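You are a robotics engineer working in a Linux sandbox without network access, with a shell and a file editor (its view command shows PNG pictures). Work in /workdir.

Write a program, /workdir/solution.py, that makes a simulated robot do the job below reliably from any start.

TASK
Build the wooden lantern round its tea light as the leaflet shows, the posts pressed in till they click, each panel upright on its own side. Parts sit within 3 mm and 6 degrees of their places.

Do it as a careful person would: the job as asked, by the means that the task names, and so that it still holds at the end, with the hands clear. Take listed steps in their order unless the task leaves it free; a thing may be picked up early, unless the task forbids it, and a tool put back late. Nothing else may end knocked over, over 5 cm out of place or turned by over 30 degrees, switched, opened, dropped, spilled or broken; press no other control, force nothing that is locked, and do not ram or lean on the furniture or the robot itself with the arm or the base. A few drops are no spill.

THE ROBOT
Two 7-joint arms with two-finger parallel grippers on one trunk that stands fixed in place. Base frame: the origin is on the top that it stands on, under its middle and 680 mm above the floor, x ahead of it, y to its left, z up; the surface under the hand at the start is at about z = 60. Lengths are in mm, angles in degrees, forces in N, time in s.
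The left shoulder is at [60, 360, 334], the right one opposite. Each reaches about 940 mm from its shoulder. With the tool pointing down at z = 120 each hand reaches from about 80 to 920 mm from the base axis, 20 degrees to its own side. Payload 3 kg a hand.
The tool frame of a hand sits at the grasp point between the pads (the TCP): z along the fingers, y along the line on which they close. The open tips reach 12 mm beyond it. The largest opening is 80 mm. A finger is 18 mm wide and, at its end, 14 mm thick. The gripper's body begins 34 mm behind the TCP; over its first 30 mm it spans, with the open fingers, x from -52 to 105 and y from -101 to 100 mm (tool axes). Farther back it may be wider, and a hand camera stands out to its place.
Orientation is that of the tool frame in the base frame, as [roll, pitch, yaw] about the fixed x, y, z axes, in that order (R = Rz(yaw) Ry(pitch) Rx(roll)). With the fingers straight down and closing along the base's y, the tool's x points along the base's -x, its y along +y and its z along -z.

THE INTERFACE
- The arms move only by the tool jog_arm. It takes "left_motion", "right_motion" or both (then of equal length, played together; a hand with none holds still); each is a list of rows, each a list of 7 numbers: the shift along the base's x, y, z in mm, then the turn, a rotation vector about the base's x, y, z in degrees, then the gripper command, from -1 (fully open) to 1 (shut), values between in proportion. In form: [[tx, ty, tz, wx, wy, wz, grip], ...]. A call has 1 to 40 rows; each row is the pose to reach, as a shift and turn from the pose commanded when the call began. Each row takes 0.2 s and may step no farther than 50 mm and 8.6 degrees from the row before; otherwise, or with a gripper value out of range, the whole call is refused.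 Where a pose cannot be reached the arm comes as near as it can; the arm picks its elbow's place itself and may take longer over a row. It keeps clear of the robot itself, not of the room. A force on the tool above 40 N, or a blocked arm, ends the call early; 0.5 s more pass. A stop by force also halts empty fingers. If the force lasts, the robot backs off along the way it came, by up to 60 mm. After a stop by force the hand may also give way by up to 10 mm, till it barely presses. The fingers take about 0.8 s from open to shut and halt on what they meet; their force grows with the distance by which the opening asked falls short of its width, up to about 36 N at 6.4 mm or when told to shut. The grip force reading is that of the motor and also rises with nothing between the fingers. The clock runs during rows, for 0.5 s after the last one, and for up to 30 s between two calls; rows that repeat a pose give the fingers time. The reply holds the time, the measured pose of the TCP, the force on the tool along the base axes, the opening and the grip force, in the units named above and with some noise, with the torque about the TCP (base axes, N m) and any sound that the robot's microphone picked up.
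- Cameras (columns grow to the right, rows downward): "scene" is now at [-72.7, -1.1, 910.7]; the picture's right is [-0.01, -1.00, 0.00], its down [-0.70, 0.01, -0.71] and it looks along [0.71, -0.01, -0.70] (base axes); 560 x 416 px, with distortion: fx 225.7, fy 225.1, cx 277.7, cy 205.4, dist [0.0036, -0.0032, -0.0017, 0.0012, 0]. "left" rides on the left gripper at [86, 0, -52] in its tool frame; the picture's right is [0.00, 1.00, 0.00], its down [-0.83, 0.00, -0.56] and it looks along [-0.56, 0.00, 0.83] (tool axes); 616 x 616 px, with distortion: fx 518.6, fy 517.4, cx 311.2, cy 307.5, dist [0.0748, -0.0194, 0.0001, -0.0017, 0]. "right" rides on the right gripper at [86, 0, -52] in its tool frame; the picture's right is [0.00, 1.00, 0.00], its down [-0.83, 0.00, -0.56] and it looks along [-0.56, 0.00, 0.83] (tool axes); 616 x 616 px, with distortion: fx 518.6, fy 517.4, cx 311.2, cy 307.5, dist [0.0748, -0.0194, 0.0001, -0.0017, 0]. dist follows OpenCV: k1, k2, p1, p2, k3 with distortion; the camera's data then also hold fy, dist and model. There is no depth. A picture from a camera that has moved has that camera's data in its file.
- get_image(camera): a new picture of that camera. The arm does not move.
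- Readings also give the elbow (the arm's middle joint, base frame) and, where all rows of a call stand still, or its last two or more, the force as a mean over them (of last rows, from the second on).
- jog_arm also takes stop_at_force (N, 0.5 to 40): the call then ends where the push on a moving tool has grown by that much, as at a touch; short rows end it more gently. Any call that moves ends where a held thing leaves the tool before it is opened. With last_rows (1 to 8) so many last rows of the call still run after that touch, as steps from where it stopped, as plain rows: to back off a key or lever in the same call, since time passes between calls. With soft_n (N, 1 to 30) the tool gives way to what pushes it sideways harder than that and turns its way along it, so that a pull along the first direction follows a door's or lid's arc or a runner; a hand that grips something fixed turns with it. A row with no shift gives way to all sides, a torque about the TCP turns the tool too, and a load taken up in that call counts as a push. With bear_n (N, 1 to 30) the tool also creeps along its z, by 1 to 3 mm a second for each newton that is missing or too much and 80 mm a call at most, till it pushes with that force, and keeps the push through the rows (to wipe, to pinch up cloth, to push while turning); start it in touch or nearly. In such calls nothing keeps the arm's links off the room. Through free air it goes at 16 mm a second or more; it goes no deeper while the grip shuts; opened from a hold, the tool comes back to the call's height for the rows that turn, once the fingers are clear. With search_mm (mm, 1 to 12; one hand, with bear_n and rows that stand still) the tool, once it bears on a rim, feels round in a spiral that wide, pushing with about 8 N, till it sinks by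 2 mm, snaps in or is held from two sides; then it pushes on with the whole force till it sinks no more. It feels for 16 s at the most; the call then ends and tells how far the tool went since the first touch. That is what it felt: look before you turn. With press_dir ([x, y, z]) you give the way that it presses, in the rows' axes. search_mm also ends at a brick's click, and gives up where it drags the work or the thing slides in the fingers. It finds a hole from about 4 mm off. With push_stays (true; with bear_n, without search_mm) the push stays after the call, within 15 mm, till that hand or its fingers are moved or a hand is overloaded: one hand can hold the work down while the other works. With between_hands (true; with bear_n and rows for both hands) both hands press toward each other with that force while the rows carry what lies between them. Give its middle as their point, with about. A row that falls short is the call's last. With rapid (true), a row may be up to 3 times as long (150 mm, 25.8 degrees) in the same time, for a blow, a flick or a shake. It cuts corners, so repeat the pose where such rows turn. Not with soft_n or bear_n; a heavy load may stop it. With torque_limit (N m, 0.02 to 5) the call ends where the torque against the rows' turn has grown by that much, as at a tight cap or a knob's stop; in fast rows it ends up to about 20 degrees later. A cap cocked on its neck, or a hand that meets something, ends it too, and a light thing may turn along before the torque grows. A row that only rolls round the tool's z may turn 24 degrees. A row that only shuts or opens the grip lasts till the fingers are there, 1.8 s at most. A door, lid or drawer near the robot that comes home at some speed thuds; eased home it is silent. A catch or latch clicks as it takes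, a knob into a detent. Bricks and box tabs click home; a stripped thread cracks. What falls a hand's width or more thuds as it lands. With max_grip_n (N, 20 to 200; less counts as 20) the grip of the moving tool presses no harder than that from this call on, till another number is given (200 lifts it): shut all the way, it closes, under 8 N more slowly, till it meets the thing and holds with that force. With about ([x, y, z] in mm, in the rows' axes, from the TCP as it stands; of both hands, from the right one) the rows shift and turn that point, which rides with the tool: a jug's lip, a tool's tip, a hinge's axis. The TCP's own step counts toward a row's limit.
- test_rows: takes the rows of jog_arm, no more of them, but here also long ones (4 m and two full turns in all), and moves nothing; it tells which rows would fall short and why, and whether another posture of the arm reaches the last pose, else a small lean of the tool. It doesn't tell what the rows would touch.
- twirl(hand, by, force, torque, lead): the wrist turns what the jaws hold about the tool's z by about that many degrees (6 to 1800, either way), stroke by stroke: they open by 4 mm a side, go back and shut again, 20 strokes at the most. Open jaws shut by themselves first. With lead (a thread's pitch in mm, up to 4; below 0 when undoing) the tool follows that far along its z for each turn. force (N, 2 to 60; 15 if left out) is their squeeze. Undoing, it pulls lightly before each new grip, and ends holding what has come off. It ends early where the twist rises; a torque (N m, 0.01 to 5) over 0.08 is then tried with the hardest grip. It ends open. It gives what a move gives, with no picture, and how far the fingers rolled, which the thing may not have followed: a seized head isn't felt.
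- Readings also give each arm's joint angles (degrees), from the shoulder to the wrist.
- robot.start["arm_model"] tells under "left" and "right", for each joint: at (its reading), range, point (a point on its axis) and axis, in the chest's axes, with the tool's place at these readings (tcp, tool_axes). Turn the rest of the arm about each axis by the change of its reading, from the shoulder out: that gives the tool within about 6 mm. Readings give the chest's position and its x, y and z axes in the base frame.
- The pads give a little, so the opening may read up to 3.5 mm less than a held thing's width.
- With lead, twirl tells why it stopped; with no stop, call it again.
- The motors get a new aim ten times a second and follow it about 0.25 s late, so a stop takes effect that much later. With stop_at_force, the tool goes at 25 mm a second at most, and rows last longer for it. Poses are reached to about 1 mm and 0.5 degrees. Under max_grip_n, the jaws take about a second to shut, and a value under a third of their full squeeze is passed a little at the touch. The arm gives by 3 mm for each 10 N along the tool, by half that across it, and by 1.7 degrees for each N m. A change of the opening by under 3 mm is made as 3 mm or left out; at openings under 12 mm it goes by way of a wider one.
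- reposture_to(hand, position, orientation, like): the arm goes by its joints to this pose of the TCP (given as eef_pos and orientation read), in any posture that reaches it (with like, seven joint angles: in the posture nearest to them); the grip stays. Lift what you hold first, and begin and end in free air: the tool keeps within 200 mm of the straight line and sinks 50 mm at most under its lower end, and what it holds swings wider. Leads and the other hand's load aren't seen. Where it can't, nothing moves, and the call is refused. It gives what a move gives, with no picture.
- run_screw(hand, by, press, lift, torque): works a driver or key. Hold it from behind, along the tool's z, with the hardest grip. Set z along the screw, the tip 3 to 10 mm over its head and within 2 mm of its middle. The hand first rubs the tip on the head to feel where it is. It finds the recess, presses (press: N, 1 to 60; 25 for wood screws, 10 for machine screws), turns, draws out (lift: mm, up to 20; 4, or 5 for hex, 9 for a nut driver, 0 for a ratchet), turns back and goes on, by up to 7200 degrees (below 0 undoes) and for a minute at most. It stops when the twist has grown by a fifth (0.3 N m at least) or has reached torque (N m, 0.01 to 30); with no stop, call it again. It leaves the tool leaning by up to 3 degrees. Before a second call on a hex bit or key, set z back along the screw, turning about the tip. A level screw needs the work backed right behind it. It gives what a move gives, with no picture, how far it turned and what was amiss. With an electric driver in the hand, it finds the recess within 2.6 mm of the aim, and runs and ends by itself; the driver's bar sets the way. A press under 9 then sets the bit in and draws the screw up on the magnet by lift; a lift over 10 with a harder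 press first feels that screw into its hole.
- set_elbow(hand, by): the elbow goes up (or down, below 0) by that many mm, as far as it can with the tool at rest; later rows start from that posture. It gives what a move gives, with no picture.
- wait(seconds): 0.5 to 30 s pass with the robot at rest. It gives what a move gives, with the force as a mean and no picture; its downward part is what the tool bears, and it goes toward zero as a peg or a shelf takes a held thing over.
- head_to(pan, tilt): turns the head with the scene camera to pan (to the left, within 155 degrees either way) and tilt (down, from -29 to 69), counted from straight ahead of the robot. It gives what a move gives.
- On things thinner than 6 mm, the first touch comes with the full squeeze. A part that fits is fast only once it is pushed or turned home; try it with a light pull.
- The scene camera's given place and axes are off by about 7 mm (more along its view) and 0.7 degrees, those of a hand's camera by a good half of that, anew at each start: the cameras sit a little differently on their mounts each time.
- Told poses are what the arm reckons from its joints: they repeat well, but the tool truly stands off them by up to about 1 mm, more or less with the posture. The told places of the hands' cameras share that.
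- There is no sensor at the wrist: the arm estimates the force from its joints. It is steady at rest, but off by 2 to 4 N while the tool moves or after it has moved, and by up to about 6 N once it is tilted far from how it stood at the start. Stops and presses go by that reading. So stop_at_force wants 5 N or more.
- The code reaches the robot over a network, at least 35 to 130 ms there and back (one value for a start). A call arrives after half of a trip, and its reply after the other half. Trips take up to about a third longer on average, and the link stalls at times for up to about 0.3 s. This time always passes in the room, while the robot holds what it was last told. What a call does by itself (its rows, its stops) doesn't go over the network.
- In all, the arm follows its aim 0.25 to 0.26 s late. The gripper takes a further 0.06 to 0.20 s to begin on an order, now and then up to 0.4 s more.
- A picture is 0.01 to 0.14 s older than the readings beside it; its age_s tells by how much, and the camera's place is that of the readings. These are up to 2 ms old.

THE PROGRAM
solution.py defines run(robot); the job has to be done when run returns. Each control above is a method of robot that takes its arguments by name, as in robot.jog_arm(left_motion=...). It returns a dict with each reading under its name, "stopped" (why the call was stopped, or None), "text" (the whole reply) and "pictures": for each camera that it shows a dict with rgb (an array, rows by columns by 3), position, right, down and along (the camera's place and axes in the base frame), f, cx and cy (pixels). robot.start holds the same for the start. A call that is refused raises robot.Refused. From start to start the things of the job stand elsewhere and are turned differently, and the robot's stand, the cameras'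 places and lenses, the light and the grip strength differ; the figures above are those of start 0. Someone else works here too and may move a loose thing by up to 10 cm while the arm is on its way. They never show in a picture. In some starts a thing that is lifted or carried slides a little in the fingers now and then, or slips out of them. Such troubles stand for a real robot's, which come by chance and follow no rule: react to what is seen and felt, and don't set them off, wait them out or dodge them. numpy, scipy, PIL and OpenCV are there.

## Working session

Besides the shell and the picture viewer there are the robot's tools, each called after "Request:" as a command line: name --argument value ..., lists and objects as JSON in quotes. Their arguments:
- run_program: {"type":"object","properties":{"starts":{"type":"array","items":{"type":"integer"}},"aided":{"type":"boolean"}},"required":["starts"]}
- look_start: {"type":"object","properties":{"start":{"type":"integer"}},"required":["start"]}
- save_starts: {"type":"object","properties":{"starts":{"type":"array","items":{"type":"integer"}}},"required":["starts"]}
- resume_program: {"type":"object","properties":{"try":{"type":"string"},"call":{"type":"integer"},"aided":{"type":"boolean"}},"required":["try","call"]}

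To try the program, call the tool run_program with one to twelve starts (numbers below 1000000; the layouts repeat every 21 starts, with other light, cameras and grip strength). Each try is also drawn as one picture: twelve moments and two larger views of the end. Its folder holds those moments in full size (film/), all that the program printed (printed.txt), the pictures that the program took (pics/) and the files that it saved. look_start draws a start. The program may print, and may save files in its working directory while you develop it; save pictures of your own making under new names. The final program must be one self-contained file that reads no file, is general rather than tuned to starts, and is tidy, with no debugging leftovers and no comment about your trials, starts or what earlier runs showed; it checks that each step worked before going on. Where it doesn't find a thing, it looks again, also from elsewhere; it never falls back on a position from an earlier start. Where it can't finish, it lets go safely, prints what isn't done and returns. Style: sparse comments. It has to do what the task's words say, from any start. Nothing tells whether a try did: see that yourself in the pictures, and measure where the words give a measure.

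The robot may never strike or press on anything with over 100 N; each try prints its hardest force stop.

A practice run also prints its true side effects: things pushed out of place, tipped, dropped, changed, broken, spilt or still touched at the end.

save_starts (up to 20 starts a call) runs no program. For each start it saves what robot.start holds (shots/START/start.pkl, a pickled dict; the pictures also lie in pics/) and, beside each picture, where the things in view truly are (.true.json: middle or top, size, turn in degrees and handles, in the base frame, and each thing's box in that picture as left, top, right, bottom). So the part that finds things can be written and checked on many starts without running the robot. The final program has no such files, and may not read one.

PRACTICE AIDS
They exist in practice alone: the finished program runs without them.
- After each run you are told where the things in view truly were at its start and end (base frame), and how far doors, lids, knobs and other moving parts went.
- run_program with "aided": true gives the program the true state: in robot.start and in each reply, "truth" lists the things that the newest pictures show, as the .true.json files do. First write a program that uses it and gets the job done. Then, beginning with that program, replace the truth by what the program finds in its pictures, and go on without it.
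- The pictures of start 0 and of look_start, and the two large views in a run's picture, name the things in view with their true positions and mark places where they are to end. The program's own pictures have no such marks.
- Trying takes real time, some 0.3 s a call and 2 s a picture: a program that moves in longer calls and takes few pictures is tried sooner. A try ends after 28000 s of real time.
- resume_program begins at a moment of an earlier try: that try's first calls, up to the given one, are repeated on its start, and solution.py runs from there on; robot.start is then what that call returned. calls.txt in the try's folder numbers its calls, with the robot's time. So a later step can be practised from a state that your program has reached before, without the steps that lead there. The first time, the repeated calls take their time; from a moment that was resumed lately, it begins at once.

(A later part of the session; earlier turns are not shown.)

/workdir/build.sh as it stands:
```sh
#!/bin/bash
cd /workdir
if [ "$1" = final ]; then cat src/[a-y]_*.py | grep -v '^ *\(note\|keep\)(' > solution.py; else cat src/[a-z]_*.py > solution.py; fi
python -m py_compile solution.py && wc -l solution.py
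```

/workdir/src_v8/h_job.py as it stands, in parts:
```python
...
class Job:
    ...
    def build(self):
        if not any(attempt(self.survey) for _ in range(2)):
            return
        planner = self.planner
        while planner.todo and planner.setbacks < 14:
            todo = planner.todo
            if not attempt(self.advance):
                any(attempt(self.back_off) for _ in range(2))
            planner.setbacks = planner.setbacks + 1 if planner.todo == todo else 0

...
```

```bash
cd /workdir && sed -i 's/planner.setbacks < 14/planner.setbacks < 18/' src/h_job.py && cp src/h_job.py src_v8/ && ./build.sh final && sed -n 420,880p solution.py
```

```text
2178 solution.py
        T = self.T.astype(points.dtype)
        c = (points - T[:3, 3]) @ T[:3, :3]
        depth = np.maximum(c[..., 2], 1)
        return np.clip(c[..., 0] / depth, -1.6, 1.6), np.clip(c[..., 1] / depth, -1.6, 1.6), depth

    def project(self, points):
        x, y, depth = self.rays(points)
        (k1, k2, p1, p2, k3), (fx, fy), (cx, cy) = self.lens.tolist(), self.focal.tolist(), self.middle.tolist()
        r2 = x * x + y * y
        radial = 1 + r2 * (k1 + r2 * (k2 + r2 * k3))
        u = (x * radial + 2 * p1 * x * y + p2 * (r2 + 2 * x * x)) * fx + cx
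        v = (y * radial + 2 * p2 * x * y + p1 * (r2 + 2 * y * y)) * fy + cy
        height, width = self.image.shape[:2]
        return np.stack([u, v], -1), (depth > 20) & (u > 4) & (v > 4) & (u < width - 5) & (v < height - 5)

    def channels(self):
        """Colour measures, and under "grain" the local edge direction as a doubled angle."""
        soft = cv2.GaussianBlur(self.image.astype(np.float32), (0, 0), 1.0)
        r, g, b = np.log(soft + 8).transpose(2, 0, 1)
        tint, grey = np.dstack([r - g, b - g]), soft.mean(2)
        some = np.vstack([tint[::6, ::6].reshape(-1, 2), np.zeros((50, 2), np.float32)])
        red, blue = (tint - np.median(some[norm(some, axis=1) < 0.2], 0)).transpose(2, 0, 1)
        hue, saturation = np.degrees(np.arctan2(blue, red)), np.hypot(red, blue)
        dx, dy = (cv2.Sobel(soft, cv2.CV_32F, k, 1 - k) / (8 * grey[..., None] + 200) for k in (1, 0))
        grain = cv2.GaussianBlur(np.dstack([(dx * dx - dy * dy).sum(2), 2 * (dx * dy).sum(2)]), (0, 0), 1.6)
        planes = {"grain": grain / (norm(grain, axis=2, keepdims=True) + 0.02 ** 2),
                  "bright": np.log(grey + 8), "warm": np.clip(r - b, -0.2, 0.8), "vivid": saturation,
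                  **{kind: ramp(np.abs(hue - middle), width + 8, width) * ramp(saturation, 0.6 * least, 1.3 * least)
                     for kind, (middle, width, least) in HUES.items()}}
        return {name: packed(plane) for name, plane in planes.items()}

    def sample(self, channel, pixels):
        plane, low, step = self.channels[channel]
        return low + step * cv2.remap(plane, pixels, None, cv2.INTER_LINEAR).astype(np.float32)

    def along(self, grain, x, y, ways):
        """How well the grain seen along the rays (x, y) suits edges that run these ways."""
        a, b, c = np.moveaxis((ways @ self.T[:3, :3]).astype(np.float32), -1, 0)
        u, v = a - c * x, b - c * y
        agreement = grain[..., 0] * (v * v - u * u) - grain[..., 1] * 2 * u * v
        return np.maximum(agreement / (u * u + v * v + 1e-6), 0) ** 2

    def response(self, points, ways):
        points = points.astype(np.float32)
        return self.along(self.sample("grain", self.project(points)[0]), *self.rays(points)[:2], ways)

    def hidden(self, points, things, grow):
        eye = self.T[:3, 3]
        blocked = np.zeros(len(points), bool)
        for thing in things:
            back = inv(thing.T)
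            start = apply(back, points)[:, None]
            ray = apply(back, eye) - start + 1e-9
            centre, half = thing.shape.boxes[:, :3], thing.shape.boxes[:, 3:] + grow
            a, b = (centre - half - start) / ray, (centre + half - start) / ray
            near, far = np.minimum(a, b).max(2), np.maximum(a, b).min(2)
            blocked |= ((near < far) & (far > 0) & (far < 1)).any(1)
        return blocked

    def visible_edges(self, thing, others):
        edges = thing.shape.edges
        ray = apply(inv(thing.T), self.T[:3, 3]) - edges[:, :3]
        one, two = (edges[:, 6:9] * ray).sum(1) > 0, (edges[:, 9:12] * ray).sum(1) > 0
        edges = edges[np.where(edges[:, 12] > 0, one != two, one | two) & self.project(apply(thing.T, edges[:, :3]))[1]]
        points = apply(thing.T, edges[:, :3])
        keep = ~self.hidden(points, [o for o in [*others, self.fingers] if o is not thing], 0.7)
        if thing.shape.hides_itself:
            keep &= ~self.hidden(points, [thing], -0.2)
        return edges[keep]


class Scan:
    """The contrast found along the normal of each edge sample of a thing that a view should show."""

    def __init__(self, view, thing, edges, reach):
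        self.points = apply(thing.T, edges[:, :3])
        pixels = view.project(self.points)[0]
        along = view.project(self.points + 0.1 * edges[:, 3:6] @ thing.T[:3, :3].T)[0] - pixels
        along /= norm(along, axis=1)[:, None] + 1e-9
        across = np.c_[-along[:, 1], along[:, 0]]
        self.rate = np.stack([((view.project(self.points + 0.1 * axis)[0] - pixels) * across).sum(1) * 10
                              for axis in np.eye(3)], 1)
        self.rows = twist_rows(self.rate, self.points - thing.at)
        self.steps = np.arange(-reach - 3, reach + 3.01, 0.5)
        grid = (pixels[:, None, None] + across[:, None, None] * self.steps[:, None, None]
                + along[:, None, None] * np.arange(-2, 3)[:, None]).astype(np.float32).reshape(len(pixels), -1, 2)
        strip = cv2.remap(view.image, grid, None, cv2.INTER_LINEAR, borderMode=cv2.BORDER_REPLICATE)
        strip = strip.reshape(len(pixels), -1, 5, 3).mean(2, np.float32)
        self.slope = norm(gaussian_filter1d(strip, 1.3, axis=1, order=1, mode="nearest"), axis=2) * 2
        self.contrast = self.slope / (gaussian_filter1d(strip.mean(2), 4, axis=1, mode="nearest") + 25)
        left, mid, right = self.slope[:, :-2], self.slope[:, 1:-1], self.slope[:, 2:]
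        self.peaks = ((mid > left) & (mid >= right)) * ramp(self.contrast[:, 1:-1], 0.02, 0.07)
        self.places = self.steps[1:-1] + 0.25 * (left - right) / np.minimum(left - 2 * mid + right, -1e-6)

    def nearest(self, reach):
        """How far off the best edge near each sample lies, in pixels, and how much it counts."""
        near = np.exp(-0.5 * np.minimum((self.places / reach) ** 2, 50))
        best = np.arange(len(self.points)), (self.peaks * np.minimum(self.contrast[:, 1:-1], 0.4) * near).argmax(1)
        misses = np.where(self.peaks[best] > 0, self.places[best], 0)
        return misses, self.peaks[best] * np.clip(1 - (misses / (1.5 * reach)) ** 2, 0, 1) ** 2

    def agreement(self, twists, blur):
        """How many samples would lie on an edge after each of these small moves."""
        hits = np.minimum(gaussian_filter1d(self.peaks, 2 * blur, axis=1) * 5 * blur, 1)
        index = np.rint(2 * (twists @ self.rows.T - self.steps[1])).astype(int).clip(0, hits.shape[1] - 1)
        return hits[np.arange(len(hits)), index].sum(1)


def twist_rows(rate, arms):
    return np.c_[rate, np.radians(np.cross(arms, rate))]


def sightings(views, thing, others):
    pairs = [(view, view.visible_edges(thing, others)) for view in views]
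    return [(view, edges) for view, edges in pairs if len(edges) > 5]


def snap(views, thing, others, twists):
    """Moves the thing by whichever of the twists lays its edges best on those in the pictures."""
    votes = -1e-3 * norm(twists, axis=1)
    for view, edges in sightings(views, thing, others):
        edges = edges[::1 + len(edges) // 300]
        reach = min(np.abs(twists @ Scan(view, thing, edges, 1).rows.T).max(), 90)
        votes += Scan(view, thing, edges, np.ceil(reach)).agreement(twists, max(1.0, reach / 14))
    thing.T = nudged(thing.T, twists[votes.argmax()])


def flat_twists(shift, angle, n=15):
    steps = np.linspace(-shift, shift, n)
    grid = lattice(steps, steps, np.linspace(-angle, angle, 9 if angle else 1))
    return np.c_[grid[:, :2], np.zeros((len(grid), 3)), grid[:, 2]]


def free_twists(thing, shift, angle, n=2500):
    strewn = np.random.default_rng(0).normal(size=(n, 6)) * np.linspace(0, 0.6, n)[:, None]
    spin = angle * strewn[:, 3:]
    return np.c_[shift * strewn[:, :3] + np.cross(np.radians(spin), thing.at - thing.middle), spin]


def fit(views, thing, others, spread, axes=np.eye(3), reaches=(3, 2, 1.5, 1.2), anchor=None):
    """Lays the thing's edges on the pictures; `spread` is how far it may be from `anchor` in mm and degrees."""
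    anchor = thing.T if anchor is None else anchor
    frame = np.kron(np.eye(2), axes)
    prior = frame @ np.diag(1 / np.square(spread)) @ frame.T
    seen = sightings(views, thing, others)
    for reach in reaches:
        H, b = prior.copy(), prior @ offset(thing.T, anchor)
        for view, edges in seen:
            scan = Scan(view, thing, edges, np.ceil(2 * reach))
            misses, weights = scan.nearest(reach)
            H += scan.rows.T @ (scan.rows * weights[:, None])
            b += scan.rows.T @ (weights * misses)
        thing.T = nudged(thing.T, np.linalg.solve(H, b))


def match(views, thing, others):
    """The share of the thing's edge samples that lie on an edge, and how many should be in sight."""
    weights = [Scan(view, thing, edges, 3).nearest(1.5)[1] for view, edges in sightings(views, thing, others)]
    count = sum(map(len, weights))
    return sum(map(np.sum, weights)) / max(count, 1), count


def colour_match(views, thing, others):
    views = [view for view, _ in sightings(views, thing, others)]

    def mean(channel, points):
        points, values = apply(thing.T, points), []
        for view in views if len(points) else ():
            pixels, inside = view.project(points)
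            inside &= ~view.hidden(points, [o for o in [*others, view.fingers] if o is not thing], -1.0)
            values += list(view.sample(channel, pixels[None].astype(np.float32))[0, inside])
        return np.mean(values) if values else np.nan if len(points) else 0.0

    factors = [floor + (1 - floor) * ramp(mean(channel, inside) - mean(channel, outside), low, high)
               for channel, inside, outside, low, high, floor in thing.shape.tests]
    return np.prod(np.nan_to_num(factors, nan=0.8))


def align_on_fingers(views):
    """A first guess at one camera's mount, from where it shows the fingers."""
    mount, steps = views[0].mount, np.linspace(-16, 16, 33)
    shifts = lattice(steps, steps, 1.4 * steps[::2])
    votes = -0.01 * np.square(shifts).sum(1)
    for view in views:
        edges, T = view.fingers.shape.edges, view.fingers.T
        points = apply(T, edges[:, :3]) + (shifts @ view.T[:3, :3].T)[:, None]
        votes += view.response(points, edges[:, 3:6] @ T[:3, :3].T).sum(1)
    results = []
    for _ in range(6):
        shift = shifts[votes.argmax()]
        votes[norm((shifts - shift) * [1, 1, 0.4], axis=1) < 2] = 0
        mount[:] = np.r_[-shift, 0, 0, 0]
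        calibrate(views, [])
        results.append((sum(match([view], view.fingers, [])[0] for view in views), tuple(mount)))
    mount[:] = max(results)[1]
    calibrate(views, [])


def calibrate(views, things):
    """Fits the cameras' mounts and the things on the table together; gives how far the table lies off."""
    for view in views:
        view.place()
    mounts = list({id(view.mount): view.mount for view in views}.values())
    blocks = np.arange(6 * (len(mounts) + len(views) + len(things))).reshape(-1, 6) + 1
    at = dict(zip(map(id, [*mounts, *views, *things]), blocks))
    seen = [(thing, *pair) for thing in things for pair in sightings(views, thing, things)]
    seen += [(view.fingers, *pair) for view in views for pair in sightings([view], view.fingers, [])]
    rise = 0.0
    for reach in (10, 10, 8, 6, 5, 4, 3, 2, 2, 1.5, 1.2, 1.2):
        H, b = np.zeros((blocks.size + 1,) * 2), np.zeros(blocks.size + 1)
        for thing, view, edges in seen:
            fingers = thing is view.fingers
            scan = Scan(view, thing, edges, np.ceil(2 * reach))
            misses, weights = scan.nearest(reach)
            R = view.T[:3, :3]
            index, J = at[id(view.mount)], -twist_rows(scan.rate @ R, (scan.points - view.T[:3, 3]) @ R)
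            if not fingers:
                index = np.r_[index, at[id(view)], at[id(thing)], 0]
                J = np.c_[J, -twist_rows(scan.rate, scan.points - view.tool[:3, 3]), scan.rows, scan.rate[:, 2]]
            H[np.ix_(index, index)] += J.T @ (J * weights[:, None])
            b[index] += J.T @ (weights * misses)
        priors = [(m, m, [4] * 3 + [0.4] * 3) for m in mounts] + [(v, v.slack, [0.25] * 3 + [0.03] * 3) for v in views]
        priors += [(t, np.zeros(6), [9, 9, 1e-3, 1e-3, 1e-3, 9]) for t in things]
        for owner, value, spread in priors:
            index = at[id(owner)]
            H[index, index] += 1 / np.square(spread)
            b[index] -= value / np.square(spread)
        H[0, 0] += 0.01
        step = np.linalg.solve(H, b)
        for owner, value, _ in priors[:len(mounts) + len(views)]:
            value += step[at[id(owner)]]
        for thing in things:
            thing.T = nudged(shifted(thing.T, Z * step[0]), step[at[id(thing)]])
        for view in views:
            view.place()
        rise += step[0]
    return rise


class Ground:
    """The pictures laid onto level planes over a piece of the table, to search for a shape at every place and turn."""

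    def __init__(self, views, low, high, cell=3.0, known=()):
        self.views, self.low, self.cell = views, np.array(low, float), cell
        self.size = tuple(((high - self.low) / cell).astype(int))
        self.masks = [view.clear_of(known) for view in views]

    def lay(self, z, whats, pad):
        """Layers at height z, in thousandths: colour channels by their names, edge responses by their directions."""
        ticks = [low + self.cell * np.arange(-pad, n + pad) for low, n in zip(self.low, self.size)]
        points = np.stack(np.meshgrid(*ticks, [z], indexing="ij"), -1)[:, :, 0].astype(np.float32)
        count = np.full(points.shape[:2], 1e-3, np.float32)
        totals = {what: np.zeros_like(count) for what in whats}
        for view, mask in zip(self.views, self.masks):
            pixels, inside = view.project(points)
            if inside.any():
                window = tuple(slice(k.min(), k.max() + 1) for k in np.nonzero(inside))
                pixels, (x, y, _) = np.ascontiguousarray(pixels[window]), view.rays(points[window])
                grain = view.sample("grain", pixels)
                free = inside[window] * cv2.remap(mask, pixels, None, cv2.INTER_NEAREST)
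                count[window] += free
                for what, total in totals.items():
                    value = view.sample(what, pixels) if isinstance(what, str) else view.along(grain, x, y, what)
                    total[window] += value * free
        return {what: np.rint(1000 * total / (count if isinstance(what, str) else count + 0.15)).astype(np.int16)
                for what, total in totals.items()}

    def probes(self, shape, marks, T):
        """The layers and cells to read for a shape in pose T: for its edges, then for both sides of each test."""
        d = marks[:, 3:6] @ T[:3, :3].T
        d = d * np.where(d[:, 2] + 1e-3 * d[:, 1] < 0, -1, 1)[:, None]
        heading = np.round(np.arctan2(d[:, 1], d[:, 0]) * 8 / np.pi) * np.pi / 8
        flat = np.hypot(d[:, 0], d[:, 1])
        ways = np.c_[flat * np.cos(heading), flat * np.sin(heading), d[:, 2]].round(1)
        groups = [(marks[:, :3], map(tuple, ways))]
        groups += [(side, itertools.repeat(test[0])) for test in shape.tests for side in test[1:3]]
        return [[(3 * round(z / 3), what, round(x / self.cell), round(y / self.cell))
                 for (x, y, z), what in zip(apply(T, points), whats)] for points, whats in groups]

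    def search(self, shape, rest, period, count=4):
        """The best scores and poses of a shape that lies as `rest` but for its place and its turn about z."""
        R = rest[:3, :3]
        marks = shape.edges[(np.maximum(shape.edges[:, 6:9] @ R[2], shape.edges[:, 9:12] @ R[2]) > 0.3)
                            & (shape.edges[:, 12] == 0)]
        marks = marks[::1 + len(marks) // 70]
        radius = norm(apply(rest, shape.cloud)[:, :2], axis=1).max()
        yaws = np.arange(0, period + 1e-3, min(10, np.degrees(1.4 * self.cell / radius)))
        probes, wanted = [self.probes(shape, marks, pose(yaw=yaw) @ rest) for yaw in yaws], collections.defaultdict(set)
        for z, what, _, _ in itertools.chain(*itertools.chain(*probes)):
            wanted[z].add(what)
        pad = int((radius + 60) / self.cell)
        layers = {z: self.lay(z, whats, pad) for z, whats in wanted.items()}

        def mean(group):
            total = np.zeros(self.size, np.int32)
            for z, what, i, j in group:
                total += layers[z][what][pad + i:pad + i + self.size[0], pad + j:pad + j + self.size[1]]
            return total / max(1000 * len(group), 1)

        best, best_yaw = np.zeros(self.size), np.zeros(self.size)
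        for yaw, (edges, *sides) in zip(yaws, probes):
            score = mean(edges)
            for (*_, low, high, floor), inside, outside in zip(shape.tests, sides[::2], sides[1::2]):
                score *= floor + (1 - floor) * ramp(mean(inside) - mean(outside), low, high)
            best_yaw[score > best] = yaw
            best = np.maximum(best, score)
        cells = np.argwhere((best == maximum_filter(best, 9)) & (best > 0.02))
        cells = sorted(map(tuple, cells), key=lambda c: -best[c])[:count]
        return [(best[c], pose([*(self.low + self.cell * np.array(c)), 0], best_yaw[c]) @ rest) for c in cells]


def hue_field(views, kind, others, low, high, cell=3.0):
    """For a grid of points: how surely all pictures show the part's hue there, known things aside."""
    ticks = [np.arange(a, b, cell, dtype=np.float32) for a, b in zip(low, high)]
    grid = np.stack(np.meshgrid(*ticks, indexing="ij"), -1)
    total = count = np.float32(0)
    for view in views:
        pixels, inside = view.project(grid.reshape(len(grid), -1, 3))
        seen = inside * cv2.remap(view.clear_of(others), pixels, None, cv2.INTER_NEAREST)
        total, count = total + seen * view.sample(kind, pixels), count + seen
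    field, points = (total / np.maximum(count + 0.3, 2.5)).ravel() ** 2, grid.reshape(-1, 3)
    likely = np.nonzero(field > 0.1)[0]
    for other in others:
        near = likely[norm(points[likely] - other.middle, axis=1) < np.ptp(other.shape.cloud, axis=0).max()]
        field[near[other.holds(points[near], 1.5)]] = 0
    return gaussian_filter(field.reshape(grid.shape[:3]), 0.7), points


def fill_hue(views, kind, others, low, high, cell=3.0, n=900):
    """The poses in which a part best fills the space that has its hue."""
    field, points = hue_field(views, kind, others, low, high, cell)
    rng, shape, weights = np.random.default_rng(0), SHAPES[kind], field.ravel().astype(float) ** 3 + 1e-12
    at = points[rng.choice(len(points), n, p=weights / weights.sum())].astype(float)
    axes, best = turn(rng.normal(size=(n, 3)) * 90), np.zeros(n)
    for k, spread in enumerate(np.geomspace(1, 0.04, 180)):
        new_at = at + rng.normal(size=(n, 3)) * 12 * spread
        new_axes = turn(rng.normal(size=(n, 3)) * 25 * spread) @ axes
        cells = ((shape.painted - shape.middle) @ new_axes.transpose(0, 2, 1) + new_at[:, None] - low) / cell
        score = map_coordinates(field, cells.transpose(2, 0, 1), order=1).mean(1)
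        better = score > best
        at[better], axes[better], best[better] = new_at[better], new_axes[better], score[better]
        if k % 45 == 44:
            fitter = np.tile(np.argsort(-best)[:n // 2], 2)
            at, axes, best = at[fitter], axes[fitter], best[fitter]
    poses, live = [], best > max(0.12, best.max() / 2)
    while live.any() and len(poses) < 3:
        k = np.argmax(best * live)
        poses.append(pose(at[k], axes=axes[k]) @ pose(-shape.middle))
        live &= (norm(at - at[k], axis=1) > 10) | (np.abs(axes[:, :, 2] @ axes[k, :, 2]) < 0.97)
    return poses


# ---------------------------------------------------------------- the arm's geometry

class Chain:
    """Forward and inverse kinematics of one arm, for many postures at once."""

    def __init__(self, start, hand):
        model = start["arm_model"][hand]
        chest = pose(start["chest position"], axes=np.array(start["chest axes"]).T)
        self.zero = np.array(model["at"])
        self.low, self.high = np.array(model["range"]).T
        self.points = apply(chest, model["point"])
        axes = np.array(model["axis"]) @ chest[:3, :3].T
        self.axes = axes / norm(axes, axis=1)[:, None]
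        self.cross = np.array([np.cross(np.eye(3), axis) for axis in self.axes])
        self.tool = inv(self.links(np.array([start[hand + "_joint angles"]]))[0, 6]) @ tool_reading(start, hand)
        self.shoulder = self.points[1]
        self.link_of, self.balls, self.radii = self.cover_links()

    def cover_links(self):
        shoulder, upper, elbow, wrist, flange = self.points[[1, 2, 3, 4, 6]]
        fore = wrist + self.axes[4] * ((elbow - wrist) @ self.axes[4]) * 0.75
        head = flange + self.axes[6] * ((wrist - flange) @ self.axes[6])
        balls = [(0, shoulder - Z * d, r) for d, r in ((0, 85), (90, 75), (170, 70), (250, 90))]
        balls += [(1, shoulder + self.axes[1] * d, 68) for d in (-75, 75)]
        balls += [(2, shoulder + (upper - shoulder) * f, 63) for f in (0.3, 0.45, 0.6, 0.8)]
        balls += [(3, elbow + self.axes[3] * d, 58) for d in (-52, 0, 52)]
        balls += [(3, (elbow + fore) / 2, 60)]
        balls += [(4, fore + (wrist - fore) * f, 58) for f in (0, 0.15, 0.3, 0.45)]
        balls += [(4, fore + (wrist - fore) * f + self.axes[5] * d, r) for d in (-75, 75)
                  for f, r in ((0.6, 36), (0.8, 42), (1, 50))]
        balls += [(5, wrist, 54), (5, (wrist + head) / 2, 52), (5, head, 52), (6, (head + flange) / 2, 50),
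                  (6, flange * 0.85 + head * 0.15, 46)]
        return (np.array(column) for column in zip(*balls))

    def links(self, q):
        angle = np.radians(q - self.zero)[..., None, None]
        joint = np.zeros((len(q), 7, 4, 4))
        joint[..., :3, :3] = np.eye(3) + np.sin(angle) * self.cross + (1 - np.cos(angle)) * (self.cross @ self.cross)
        joint[..., :3, 3] = self.points - (joint[..., :3, :3] @ self.points[..., None])[..., 0]
        joint[..., 3, 3] = 1
        for k in range(1, 7):
            joint[:, k] = joint[:, k - 1] @ joint[:, k]
        return joint

    def forward(self, q):
        return self.links(q)[:, 6] @ self.tool

    def spheres(self, q):
        links = self.links(q)[:, self.link_of]
        return (links[..., :3, :3] @ self.balls[..., None])[..., 0] + links[..., :3, 3]

    def jacobian(self, links):
        """The tool's motion for each joint; a turn of one radian counts as 200 mm."""
        axes = (links[..., :3, :3] @ self.axes[..., None])[..., 0]
        points = (links[..., :3, :3] @ self.points[..., None])[..., 0] + links[..., :3, 3]
        return np.concatenate([np.cross(axes, (links[:, 6] @ self.tool)[:, None, :3, 3] - points), 200 * axes], 2)

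    def seeds(self, goals, swivel):
        """Elbow-up postures that face the goals."""
        way = goals[:, :3, 3] - 200 * goals[:, :3, 2] - self.shoulder
        heading = np.degrees(np.arctan2(way[:, 1], way[:, 0])) * np.sign(self.axes[0, 2])
        q = np.tile([0.0, 0, swivel, 115, 0, 65, 0], (len(goals), 1))
        q[:, 0] = heading - swivel
        rest = self.forward(q)[:, :3, :3].transpose(0, 2, 1) @ goals[:, :3, :3]
        roll = np.degrees(np.arctan2(rest[:, 1, 0] - rest[:, 0, 1], rest[:, 0, 0] + rest[:, 1, 1]))
        middle = (self.low[6] + self.high[6]) / 2
        q[:, 6] = middle + wrap(roll * np.sign(self.axes[6] @ self.tool[:3, 2]) - middle)
        return np.clip(q, self.low + 5, self.high - 5)

    def strain(self, q):
        """Grows as a posture nears the joints' ends or loses a way to move."""
        room = np.minimum(q - self.low, self.high - q)
        ease = np.linalg.svd(self.jacobian(self.links(q)), compute_uv=False)[:, 5]
        return ((4 * ramp(room, 25, 4) ** 3).sum(1) + 99 * (room.min(1) < 3)
                + 4 * ramp(ease, 85, 25) ** 2 + 99 * (ease < 18))

    def solve(self, goals, q, rounds=25):
        """Least joint motion from q to each goal; gives the postures and how far they fall short."""
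        q = np.array(q, float)
        for n in range(rounds + 1):
            links = self.links(q)
            tool = links[:, 6] @ self.tool
            twist = Rotation.from_matrix(goals[:, :3, :3] @ tool[:, :3, :3].transpose(0, 2, 1)).as_rotvec()
            miss = np.c_[goals[:, :3, 3] - tool[:, :3, 3], 200 * twist]
            short = norm(miss, axis=1)
            if n == rounds or short.max() < 0.3:
                break
            J = self.jacobian(links)
            step = np.degrees(J @ np.linalg.solve(J.transpose(0, 2, 1) @ J + 60 * np.eye(6), miss[..., None]))[..., 0]
            step *= np.minimum(1, 20 / (np.abs(step).max(1, keepdims=True) + 1e-9))
            q = np.clip(q + step, self.low, self.high)
        return q, short


def tool_reading(reply, hand):
    axes = Rotation.from_euler("xyz", reply[hand + "_orientation"], degrees=True).as_matrix()
    return pose(reply[hand + "_eef_pos"], axes=axes)


# ---------------------------------------------------------------- what is known of the table

AREA = (90, -480), (1020, 480)
FALL_AREA = (30, -620), (1050, 620)
WIDE_AREA = (250, -850), (850, 850)
HOLDER_FLOOR = {"post": 5.0, **{name: 4.0 for name in PANELS}}
KIT = ("leaflet", "leaflet", "post holder", "panel holder", "panel holder", "base", "roof", "tea light", *PANELS,
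       *["post"] * 4)
LANDINGS = {  # height and tilt in which a round or flat part may come to rest
```

```bash
cd /workdir && sed -n 880,1330p solution.py
```

```text
LANDINGS = {  # height and tilt in which a round or flat part may come to rest
    "tea light": [(10, 0), (22, 0), (8, 25), (19, 90), (31, 90), (25, 134), (37, 134)],
    "roof": [(12, 0), (22, 0), (106, 0), (12, 12), (25, 25), (40, 43), (52, 62), (58, 78), (60, 102), (55, 120),
             (33, 149), (34, 180)],
}
FAIR, GOOD = 0.33, 0.6


def merit(views, thing, others):
    """How well a thing fits the pictures; the colour tests may mislead for one that leans."""
    share, count = match(views, thing, others)
    colour = max(colour_match(views, thing, others), ramp(share, 0.55, 0.72) * (lean_of(thing.T) > 30))
    overlap = sum(thing.holds(other.cloud, -1.5).sum() for other in others
                  if thing.fallen and norm(other.at - thing.at) < 220)
    return share * colour * min(count / 25, 1) * ramp(overlap, 40, 24)


def settle(views, thing, others, shift=6.0, angle=6.0):
    """Refines the place of a thing, which stays level unless it has fallen; gives its merit there."""
    before = thing.T
    if thing.fallen:
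        for scale in 1, 0.4:
            snap(views, thing, others, free_twists(thing, scale * shift, scale * angle))
            fit(views, thing, others, [2, 2, 2, 2, 2, 2])
    else:
        snap(views, thing, others, flat_twists(shift, angle * (thing.shape.period > 0)))
        fit(views, thing, others, [4, 4, 0.4, 0.1, 0.1, 3])
    if not thing.shape.period:
        thing.T = thing.T @ pose(yaw=yaw_of(inv(thing.T) @ before))
    return merit(views, thing, others)


def end_for_end(thing):
    middle = thing.shape.middle
    return thing.T @ pose(middle, axes=turn(Y * 180)) @ pose(-middle)


class World:
    def __init__(self):
        self.z, self.things = 0.0, []

    def all(self, kind):
        return [thing for thing in self.things if thing.kind == kind and not thing.lost]

    def but(self, *left_out):
        return [thing for thing in self.things if thing not in left_out and not thing.lost]

    def put(self, thing, T):
        """Moves a thing, and with it the fallen parts that lie on it."""
        for part in self.but(thing):
            over = np.abs(apply(inv(thing.T), part.middle)[:2]).max() < 58
            if part.fallen and not thing.fallen and over and part.cloud[:, 2].min() > self.z + 6:
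                part.T = T @ inv(thing.T) @ part.T
        thing.T = T

    def find_table(self, views):
        ground, heights = Ground(views, *AREA, 5.0), np.arange(-90, 181, 15.0)
        scores = [sum(score for kind in ("base", "roof")
                      for score, _ in ground.search(SHAPES[kind], pose(Z * z), 90, 1)) for z in heights]
        self.z = heights[np.argmax(gaussian_filter1d(scores, 0.7))]

    def complete(self):
        leaflets = [thing for thing in self.all("leaflet") if abs(thing.at[1]) < AREA[1][1]]
        return leaflets and all(len(self.all(kind)) == KIT.count(kind) for kind in KIT if kind != "leaflet")

    def guesses(self, views, thing, reach):
        kind, shape, raised = thing.kind, thing.shape, HOLDER_FLOOR.get(thing.kind, 0)
        low, high = WIDE_AREA if kind == "leaflet" else FALL_AREA if thing.fallen else AREA
        if reach:
            low, high = np.clip(np.clip(thing.middle[:2], low, high) + [[-reach], [reach]], *FALL_AREA)
        ground = Ground(views, low, high, 4.0 if kind == "leaflet" else 3.0, self.but(thing) if thing.fallen else ())
        if kind == "post":
            found = [holder.T @ pose([*hole, raised]) for holder in self.all("post holder") for hole in rectangle(30)]
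        else:
            found = [T for _, T in ground.search(shape, pose(Z * (self.z + raised)), shape.period, 5)]
        period = 90 if kind == "lantern" else shape.period or 1
        found = [T @ pose(yaw=period * round((yaw_of(thing.T) - yaw_of(T)) / period)) for T in found]
        if kind == "lantern":
            return [T @ pose(yaw=side) for T in found[:3] for side in (0, 90, -90, 180)]
        if thing.fallen and kind in LANDINGS:
            for z, tilt in LANDINGS[kind]:
                rest = pose(Z * (self.z + z), axes=turn(X * tilt))
                found += [T for _, T in ground.search(shape, rest, 360 if tilt else shape.period, 3)]
        elif thing.fallen:
            top = self.z + (200 if reach else 135)
            for T in fill_hue(views, kind, self.but(thing), np.r_[low, self.z - 3], np.r_[high, top]):
                level_side = np.degrees(np.arctan2(T[2, 1], T[2, 0]))
                found += [T @ pose(yaw=level_side + roll) for roll in (0, 22, 45, 68)] if kind == "post" else [T]
        return found

    def candidates(self, views, thing, reach, least, also=()):
        """The thing at each distinct place where it fits the pictures better than `least`, the best one first."""
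        others, found, distinct = self.but(thing), [], []
        for n, T in enumerate([*also, *self.guesses(views, thing, reach)]):
            trial = Thing(thing.kind, T, thing.shape)
            trial.fallen = thing.fallen
            if not any(other.holds(trial.middle[None], [4, 4, 0]).any() or norm(other.middle - trial.middle) < 25
                       and other.kind == trial.kind for other in others):
                score = settle(views, trial, others)
                if 0.6 * FAIR < score < 0.8:
                    score = settle(views, trial, others)
                found.append((score - 0.02 * (n > 0), trial))
        for score, trial in sorted(found, key=lambda pair: -pair[0]):
            if score > least and all(norm(trial.middle - other.middle) > 25 for other in distinct):
                distinct.append(trial)
        return distinct

    def find(self, views, thing, reach=None, least=FAIR, also=()):
        found = self.candidates(views, thing, reach, least, also)
        if found:
            thing.T, thing.lost = found[0].T, False
        return bool(found)

    def refine_fallen(self, thing, close, far, last):
        """Fits a fallen part closely and tells its ends apart; one that still stands has hardly turned over."""
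        others, views, results = self.but(thing), close + far, []
        self.find(views, thing, 70, also=[thing.T])
        settle(views, thing, others, 3, 3)
        for T in [thing.T, end_for_end(thing)] if thing.kind in HUES else [thing.T]:
            thing.T = T
            fit(views, thing, others, [1, 1, 1, 1, 1, 1])
            results.append((match(views, thing, others)[0] + 0.08 * thing.T[2, 2] * last[2, 2], thing.T))
        thing.T = max(results, key=lambda result: result[0])[1]
        thing.views, thing.lost = views, merit(close, thing, others) < 0.5
        thing.tumbled |= not thing.lost and lean_of(thing.T) > 30

    def review(self, views, held):
        """Follows the things in plain sight that fit the pictures clearly better somewhere else."""
        for thing in self.but(*held):
            others, trial = self.but(thing), Thing(thing.kind, thing.T, thing.shape)
            edges = len(thing.shape.edges)
            if not thing.fallen and edges and match(views, trial, others)[1] > 0.2 * edges + 20:
                score = settle(views, trial, others)
                if score < FAIR:
                    self.find(views, thing, 110, max(score + 0.25, 0.5))

    def track(self, views, thing, shift):
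        """Refines the thing's place; makes sure from the newest picture that it has not been moved."""
        before, others = thing.T, self.but(thing)
        settle(views, thing, others, shift, shift)
        if thing.fallen:
            fit(views[-1:], thing, others, [0.3] * 6, reaches=(5, 3, 2, 1.5))
        share, count = match(views[-1:], thing, others)
        if count < 15 or share > GOOD:
            return
        rivals = [] if thing.fallen else self.candidates(views[-1:], thing, 60, max(share + 0.15, FAIR))
        if rivals and np.prod(match(views[-1:], rivals[0], others)) > 0.7 * share * count:
            thing.T = rivals[0].T
            thing.lost = norm(offset(before, thing.T)) > 10
        else:
            thing.lost = share < FAIR
        if thing.lost:
            raise Trouble(f"the {thing.kind} is not where it was")


# ---------------------------------------------------------------- moving the arms

MAST = np.array([[0, 0, 20, 62], [0, 0, 90, 62], [0, 0, 160, 55], *[[-30, 0, z, 45] for z in range(220, 900, 60)]])
JOINT_WEIGHTS = np.array([1.5, 1.5, 1, 1, 0.5, 0.5, 0.4])
FULL_SQUEEZE = 200


class Obstacles:
    """All that one arm has to keep clear of."""

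    def __init__(self, arm, things, other_q):
        other, column = arm.other.chain, arm.chain.link_of == 0
        hand = Thing("hand", other.forward(other_q[None])[0], arm.other.shape)
        self.chain, self.floor = arm.chain, arm.world.z
        self.cloud = np.vstack([thing.cloud for thing in [*things, hand]])
        self.tree = cKDTree(self.cloud)
        self.balls = np.vstack([MAST[:, :3], other.spheres(other_q[None])[0], self.chain.balls[column]])
        self.radii = np.r_[MAST[:, 3], other.radii, self.chain.radii[column]]

    def from_boxes(self, tools, boxes):
        """For each tool pose and each box that rides on the tool: the gap to the nearest obstacle, up to 50 mm."""
        centres, radii = np.vstack([self.cloud, self.balls]), np.r_[np.zeros(len(self.cloud)), self.radii]
        low, high = (boxes[:, :3] - boxes[:, 3:]).min(0) - 50, (boxes[:, :3] + boxes[:, 3:]).max(0) + 50
        gaps = np.minimum(50, tools[:, 2, :3] @ boxes[:, :3].T - np.abs(tools[:, 2, :3]) @ boxes[:, 3:].T
                          + tools[:, 2, 3:] - self.floor)
        centres, bounds = np.ascontiguousarray(centres.T), (high - low)[:, None] / 2 + radii
        for gap, T in zip(gaps, tools):
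            local = T[:3, :3].T @ (centres - T[:3, 3:])
            near = (np.abs(local - (low + high)[:, None] / 2) < bounds).all(0)
            outside = np.maximum(np.abs(local[:, near] - boxes[:, :3, None]) - boxes[:, 3:, None], 0)
            gap[:] = np.minimum(gap, (norm(outside, axis=1) - radii[near]).min(1, initial=50))
        return gaps

    def from_arm(self, q):
        moving = self.chain.link_of > 0
        centres, radii = self.chain.spheres(q)[:, moving], self.chain.radii[moving]
        gaps = np.minimum(self.tree.query(centres, distance_upper_bound=130)[0], centres[..., 2] - self.floor)
        robot = cdist(centres.reshape(-1, 3), self.balls).reshape(len(q), len(radii), -1) - self.radii
        robot[:, self.chain.link_of[moving] < 4, -4:] = np.inf
        return (np.minimum(gaps, robot.min(2)) - radii).min(1)

    def from_all(self, q, boxes):
        return np.minimum(self.from_boxes(self.chain.forward(q), boxes).min(1), self.from_arm(q))

    def stations(self, path, opening):
        """For each of many paths, given as arrays of tool poses: its cost, and the posture to start it from."""
        shape = path[0].shape[:-2]
        path, opening = np.array(path).reshape(len(path), -1, 4, 4), np.broadcast_to(opening, shape).ravel()
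        count = path.shape[1]
        q = np.vstack([self.chain.seeds(path[0], swivel) for swivel in (0, -40, 40)])
        cost, alive = np.repeat([0, 0.2, 0.2], count), np.arange(3 * count)
        for k, poses in enumerate(path):
            q, short = self.chain.solve(poses[alive % count], q)
            gap = self.from_arm(q)
            barred = (short > 1) | (gap < 8)
            cost[alive] += (self.chain.strain(q) + 5 * ramp(gap, 45, 8) ** 2) / len(path) + 99 * barred
            if k == 0:
                start = q.copy()
            q, alive = q[cost[alive] < 15], alive[cost[alive] < 15]
            if not len(alive):
                break
        best = cost.reshape(3, count).argmin(0) * count + np.arange(count)
        cost, start = cost[best], start[best]
        for k in np.nonzero(cost < 15)[0]:
            gaps = self.from_boxes(path[:, k], hand_shape(round(opening[k])).boxes).min(0)
            body, fingers = gaps[:2].min(), gaps[2:].min()
            cost[k] += 3 * ramp(body, 16, 3) ** 2 + 2 * ramp(fingers, 4, 0) + 99 * (body < 3 or fingers < 0.8)
        return np.where(cost < 15, cost, np.inf).reshape(shape), start.reshape(*shape, 7)

    def waypoints(self, ends, boxes):
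        """Free postures above and between two postures."""
        chain, rng = self.chain, np.random.default_rng(0)
        moves = list(itertools.product((0, 1), (40, 100, 170, 250), (0, 0.1, 0.25)))
        tools = chain.forward(ends[[end for end, _, _ in moves]])
        for T, (_, rise, inward) in zip(tools, moves):
            T[:3, 3] += rise * Z + inward * (chain.shoulder - T[:3, 3]) * [1, 1, 0]
        raised = chain.solve(tools, ends[[end for end, _, _ in moves]])[0]
        pairs = raised[rng.integers(len(raised), size=(2, 500))]
        strewn = pairs[0] + rng.random((500, 1)) * (pairs[1] - pairs[0]) + rng.normal(size=(500, 7)) * 22
        at = chain.forward(strewn)[:, :3, 3]
        strewn = strewn[(at[:, 0] > 200) & (at[:, 0] < 800) & (np.abs(at[:, 1]) < 620) & (at[:, 2] < self.floor + 620)]
        strewn = strewn[(chain.strain(strewn) < 8) & (self.from_all(strewn, boxes) > 28)]
        return np.vstack([raised[chain.strain(raised) < 20], strewn[:90]])

    def route(self, start, goal, boxes):
        """Postures that lead from start to goal with as much room as can be had."""
        nodes = ends = np.array([start, goal])
        at_ends = self.from_all(ends, boxes)

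        @functools.cache
        def room(i, j):
            q = np.linspace(nodes[i], nodes[j], 2 + int(np.abs((nodes[j] - nodes[i]) * JOINT_WEIGHTS).max() / 3))
            gaps = self.from_all(q, boxes)
            excused = gaps > (at_ends - 2 + 0.6 * np.abs((q[:, None] - ends) * JOINT_WEIGHTS).max(2)).min(1)
            return gaps[~excused].min(initial=50)

        if room(0, 1) > 28:
            return [goal]
        nodes = np.vstack([ends, self.waypoints(ends, boxes)])
        for needed in 28, 15, 8:
            lengths = cdist(nodes * JOINT_WEIGHTS, nodes * JOINT_WEIGHTS) + 25
            for _ in range(250):
                after, way = dijkstra(lengths, indices=1, return_predecessors=True)[1], [0]
                if after[0] < 0:
                    break
                while way[-1] != 1 and room(*sorted((way[-1], after[way[-1]]))) > needed:
                    way.append(after[way[-1]])
                if way[-1] == 1:
                    return nodes[way[1:]]
                lengths[way[-1], after[way[-1]]] = lengths[after[way[-1]], way[-1]] = 0
        raise Trouble("there is no clear way for the arm")


class Link:
    """The robot, with its newest readings."""

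    def __init__(self, robot):
        self.robot, self.reply, self.clicks = robot, robot.start, 0

    @property
    def stopped(self):
        return bool(self.reply["stopped"])

    def call(self, name, **arguments):
        try:
            self.reply = getattr(self.robot, name)(**arguments)
        except self.robot.Refused as refusal:
            raise Trouble(f"{name} was refused: {refusal}") from refusal
        self.clicks += any(word in str(self.reply.get("heard")) for word in ("snap", "click"))
        return self.reply


class Arm:
    def __init__(self, link, hand, world):
        self.link, self.hand, self.world = link, hand, world
        self.chain = Chain(link.reply, hand)
        self.side = np.sign(self.chain.shoulder[1])
        self.mount, self.squeeze = np.zeros(6), -1.0
        self.home = self.posture(pose([412, self.side * 607, 480], axes=DOWN))
        self.other = self.load = self.grip = self.hold = None

    @property
    def tool(self):
        return tool_reading(self.link.reply, self.hand)

    @property
    def q(self):
        return np.array(self.link.reply[self.hand + "_joint angles"], float)

    @property
    def width(self):
        return self.link.reply[self.hand + "_width"]

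    @property
    def force(self):
        return np.array(self.link.reply[self.hand + "_ft_force"])

    @property
    def shape(self):
        return hand_shape(round(self.width))

    def obstacles(self, *left_out):
        """What will be in the way once the other arm is parked."""
        return Obstacles(self, self.world.but(self.load, self.other.load, *left_out), self.other.home)

    def surroundings(self):
        return Obstacles(self, self.world.but(self.load), self.other.q)

    def boxes(self):
        if not self.load:
            return self.shape.boxes
        points = apply(self.grip, self.load.shape.cloud)
        return np.vstack([self.shape.boxes, boxes_between(points.min(0), points.max(0))])

    def carry(self):
        if self.load:
            self.load.T = self.tool @ self.grip
        for arm in self, self.other:
            if arm.load and arm.width < arm.hold - 2.5:
                load, arm.load = arm.load, None
                load.lost = load.fallen = True
                raise Trouble(f"the {load.kind} slipped out of the fingers")

    def move(self, shift=(0, 0, 0), spin=(0, 0, 0), step=25.0, rest=0, **options):
        """One straight move; gives by how much it fell short."""
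        twist, before = np.r_[shift, spin].astype(float), self.tool
        n = int(np.clip(np.ceil(max(norm(shift) / step, norm(spin) / 5)), 1, 40 - rest))
        rows = [[*(twist * min(k / n, 1)).round(3).tolist(), self.squeeze] for k in range(1, n + 1 + rest)]
        self.link.call("jog_arm", **{self.hand + "_motion": rows}, **options)
        self.carry()
        return offset(self.tool, nudged(before, twist))

    def go(self, goal, within=2.0, step=5.0):
        """Moves through free air, stopping at any touch, till the tool reads this near to the goal."""
        for _ in range(3):
            miss = offset(self.tool, goal)
            if norm(miss[:3]) < within and norm(miss[3:]) < within / 2:
                return
            short = self.move(miss[:3], miss[3:], step, stop_at_force=10)
            if self.link.stopped or norm(short[:3]) > 5:
                raise Blocked(f"the {self.hand} hand did not get through: {self.link.reply['stopped']}")

    def open(self, opening):
        self.squeeze = 1 - min(opening, 80) / 40
        if abs(self.width - min(opening, 80)) > 1:
            self.move()

    def shut(self, force=FULL_SQUEEZE):
        self.squeeze = 1.0
        self.move(rest=2, max_grip_n=force)

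    def let_go(self):
        self.load = None
        self.open(self.width + 15)

    def look(self):
        self.link.call("wait", seconds=0.5)
        self.carry()
        picture = self.link.robot.get_image(camera=self.hand)["pictures"][self.hand]
        return View(picture, self.tool, self.width, self.mount)

    def swing(self, q):
        """Goes by the joints, in pieces where the tool would stray far from a straight line."""
        start = self.q
        tools, sweep = self.chain.forward(np.linspace(start, q, 15)), np.abs(q - start).max()
        at, goal = tools[:, :3, 3], tools[-1]
        stray, dip = norm(at - np.linspace(at[0], at[-1], 15), axis=1).max(), at[[0, -1], 2].min() - at[:, 2].min()
        if stray > 120 or dip > 30 or sweep > 170:
            self.swing((start + q) / 2)
            return self.swing(q)
        if sweep < 1:
            return
        try:
            angles = Rotation.from_matrix(goal[:3, :3]).as_euler("xyz", degrees=True)
            self.link.call("reposture_to", hand=self.hand, position=goal[:3, 3].tolist(), orientation=angles.tolist(),
                           like=q.tolist())
        except Trouble:
            for T in tools[2::3]:
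                self.go(T, 4, 25)
        self.carry()
        if self.link.stopped:
            way = offset(*self.chain.forward(np.array([self.q, self.q + 0.02 * (q - start)])))[:3]
            way *= 40 / (norm(way) + 1e-6)
            self.world.things.append(Thing("obstacle", shifted(self.tool, way), self.shape))
            self.move(-way, step=5, stop_at_force=10)
            raise Trouble(f"the {self.hand} arm met something that it did not know of")

    def travel(self, goal):
        for q in self.surroundings().route(self.q, goal, self.boxes()):
            self.swing(q)

    def rise(self):
        """Goes straight up till the hand and its load are above the parts."""
        boxes, T = self.boxes(), self.tool
        lowest = (T[2, 3] + boxes[:, :3] @ T[2, :3] - boxes[:, 3:] @ np.abs(T[2, :3])).min()
        if lowest < self.world.z + 130:
            self.move(Z * (self.world.z + 140 - lowest), step=12)

    def withdraw(self, by=60):
        self.move(-by * self.tool[:3, 2], step=5, stop_at_force=10)

    def posture(self, T):
        return self.chain.solve(T[None], self.chain.seeds(T[None], 0), 40)[0][0]

    def park(self):
        if np.abs(self.q - self.home).max() > 8:
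            self.travel(self.home)

    def viewpoint(self, point, distance, unlike):
        """The cost and posture of the best view of a point, with the hand turned unlike it was for the given views."""
        tools = []
        for yaw, pitch, roll in itertools.product(range(0, 360, 30), (0, 17, 34), (0, -22, 22)):
            R = turn(Z * yaw) @ DOWN @ turn(Y * pitch) @ turn(X * roll)
            tools.append(pose(point - R @ (CAMERA[:3, 3] + distance * CAMERA[:3, 2]), axes=R))
        tools, obstacles = np.array(tools), self.obstacles()
        sights = (tools @ CAMERA)[:, :3, 2]
        cost, q = obstacles.stations([tools], self.width)
        cost += 3 * (1 + sights[:, 2]) + np.abs(q - self.q).max(1) / 200
        cost += 9 * ramp(obstacles.from_boxes(tools, self.boxes()).min(1), 50, 15)
        sight_lines = point - sights[:, None] * np.linspace(70, distance, 12)[:, None]
        cost += 6 * (obstacles.tree.query(sight_lines)[0].min(1) < 15)
        for view in unlike:
            cost += 2 * ramp(tools[:, :3, 1] @ view.tool[:3, 1], 0, 1) + 3 * ramp(sights @ view.T[:3, 2], 0.75, 1)
        return cost.min(), q[cost.argmin()]

    def look_at(self, point, distance, unlike=()):
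        self.other.park()
        cost, q = self.viewpoint(point, distance, unlike)
        if not np.isfinite(cost):
            raise Trouble(f"the {self.hand} hand cannot get a view there")
        self.travel(q)
        return self.look()


# ---------------------------------------------------------------- ways to hold the parts
```

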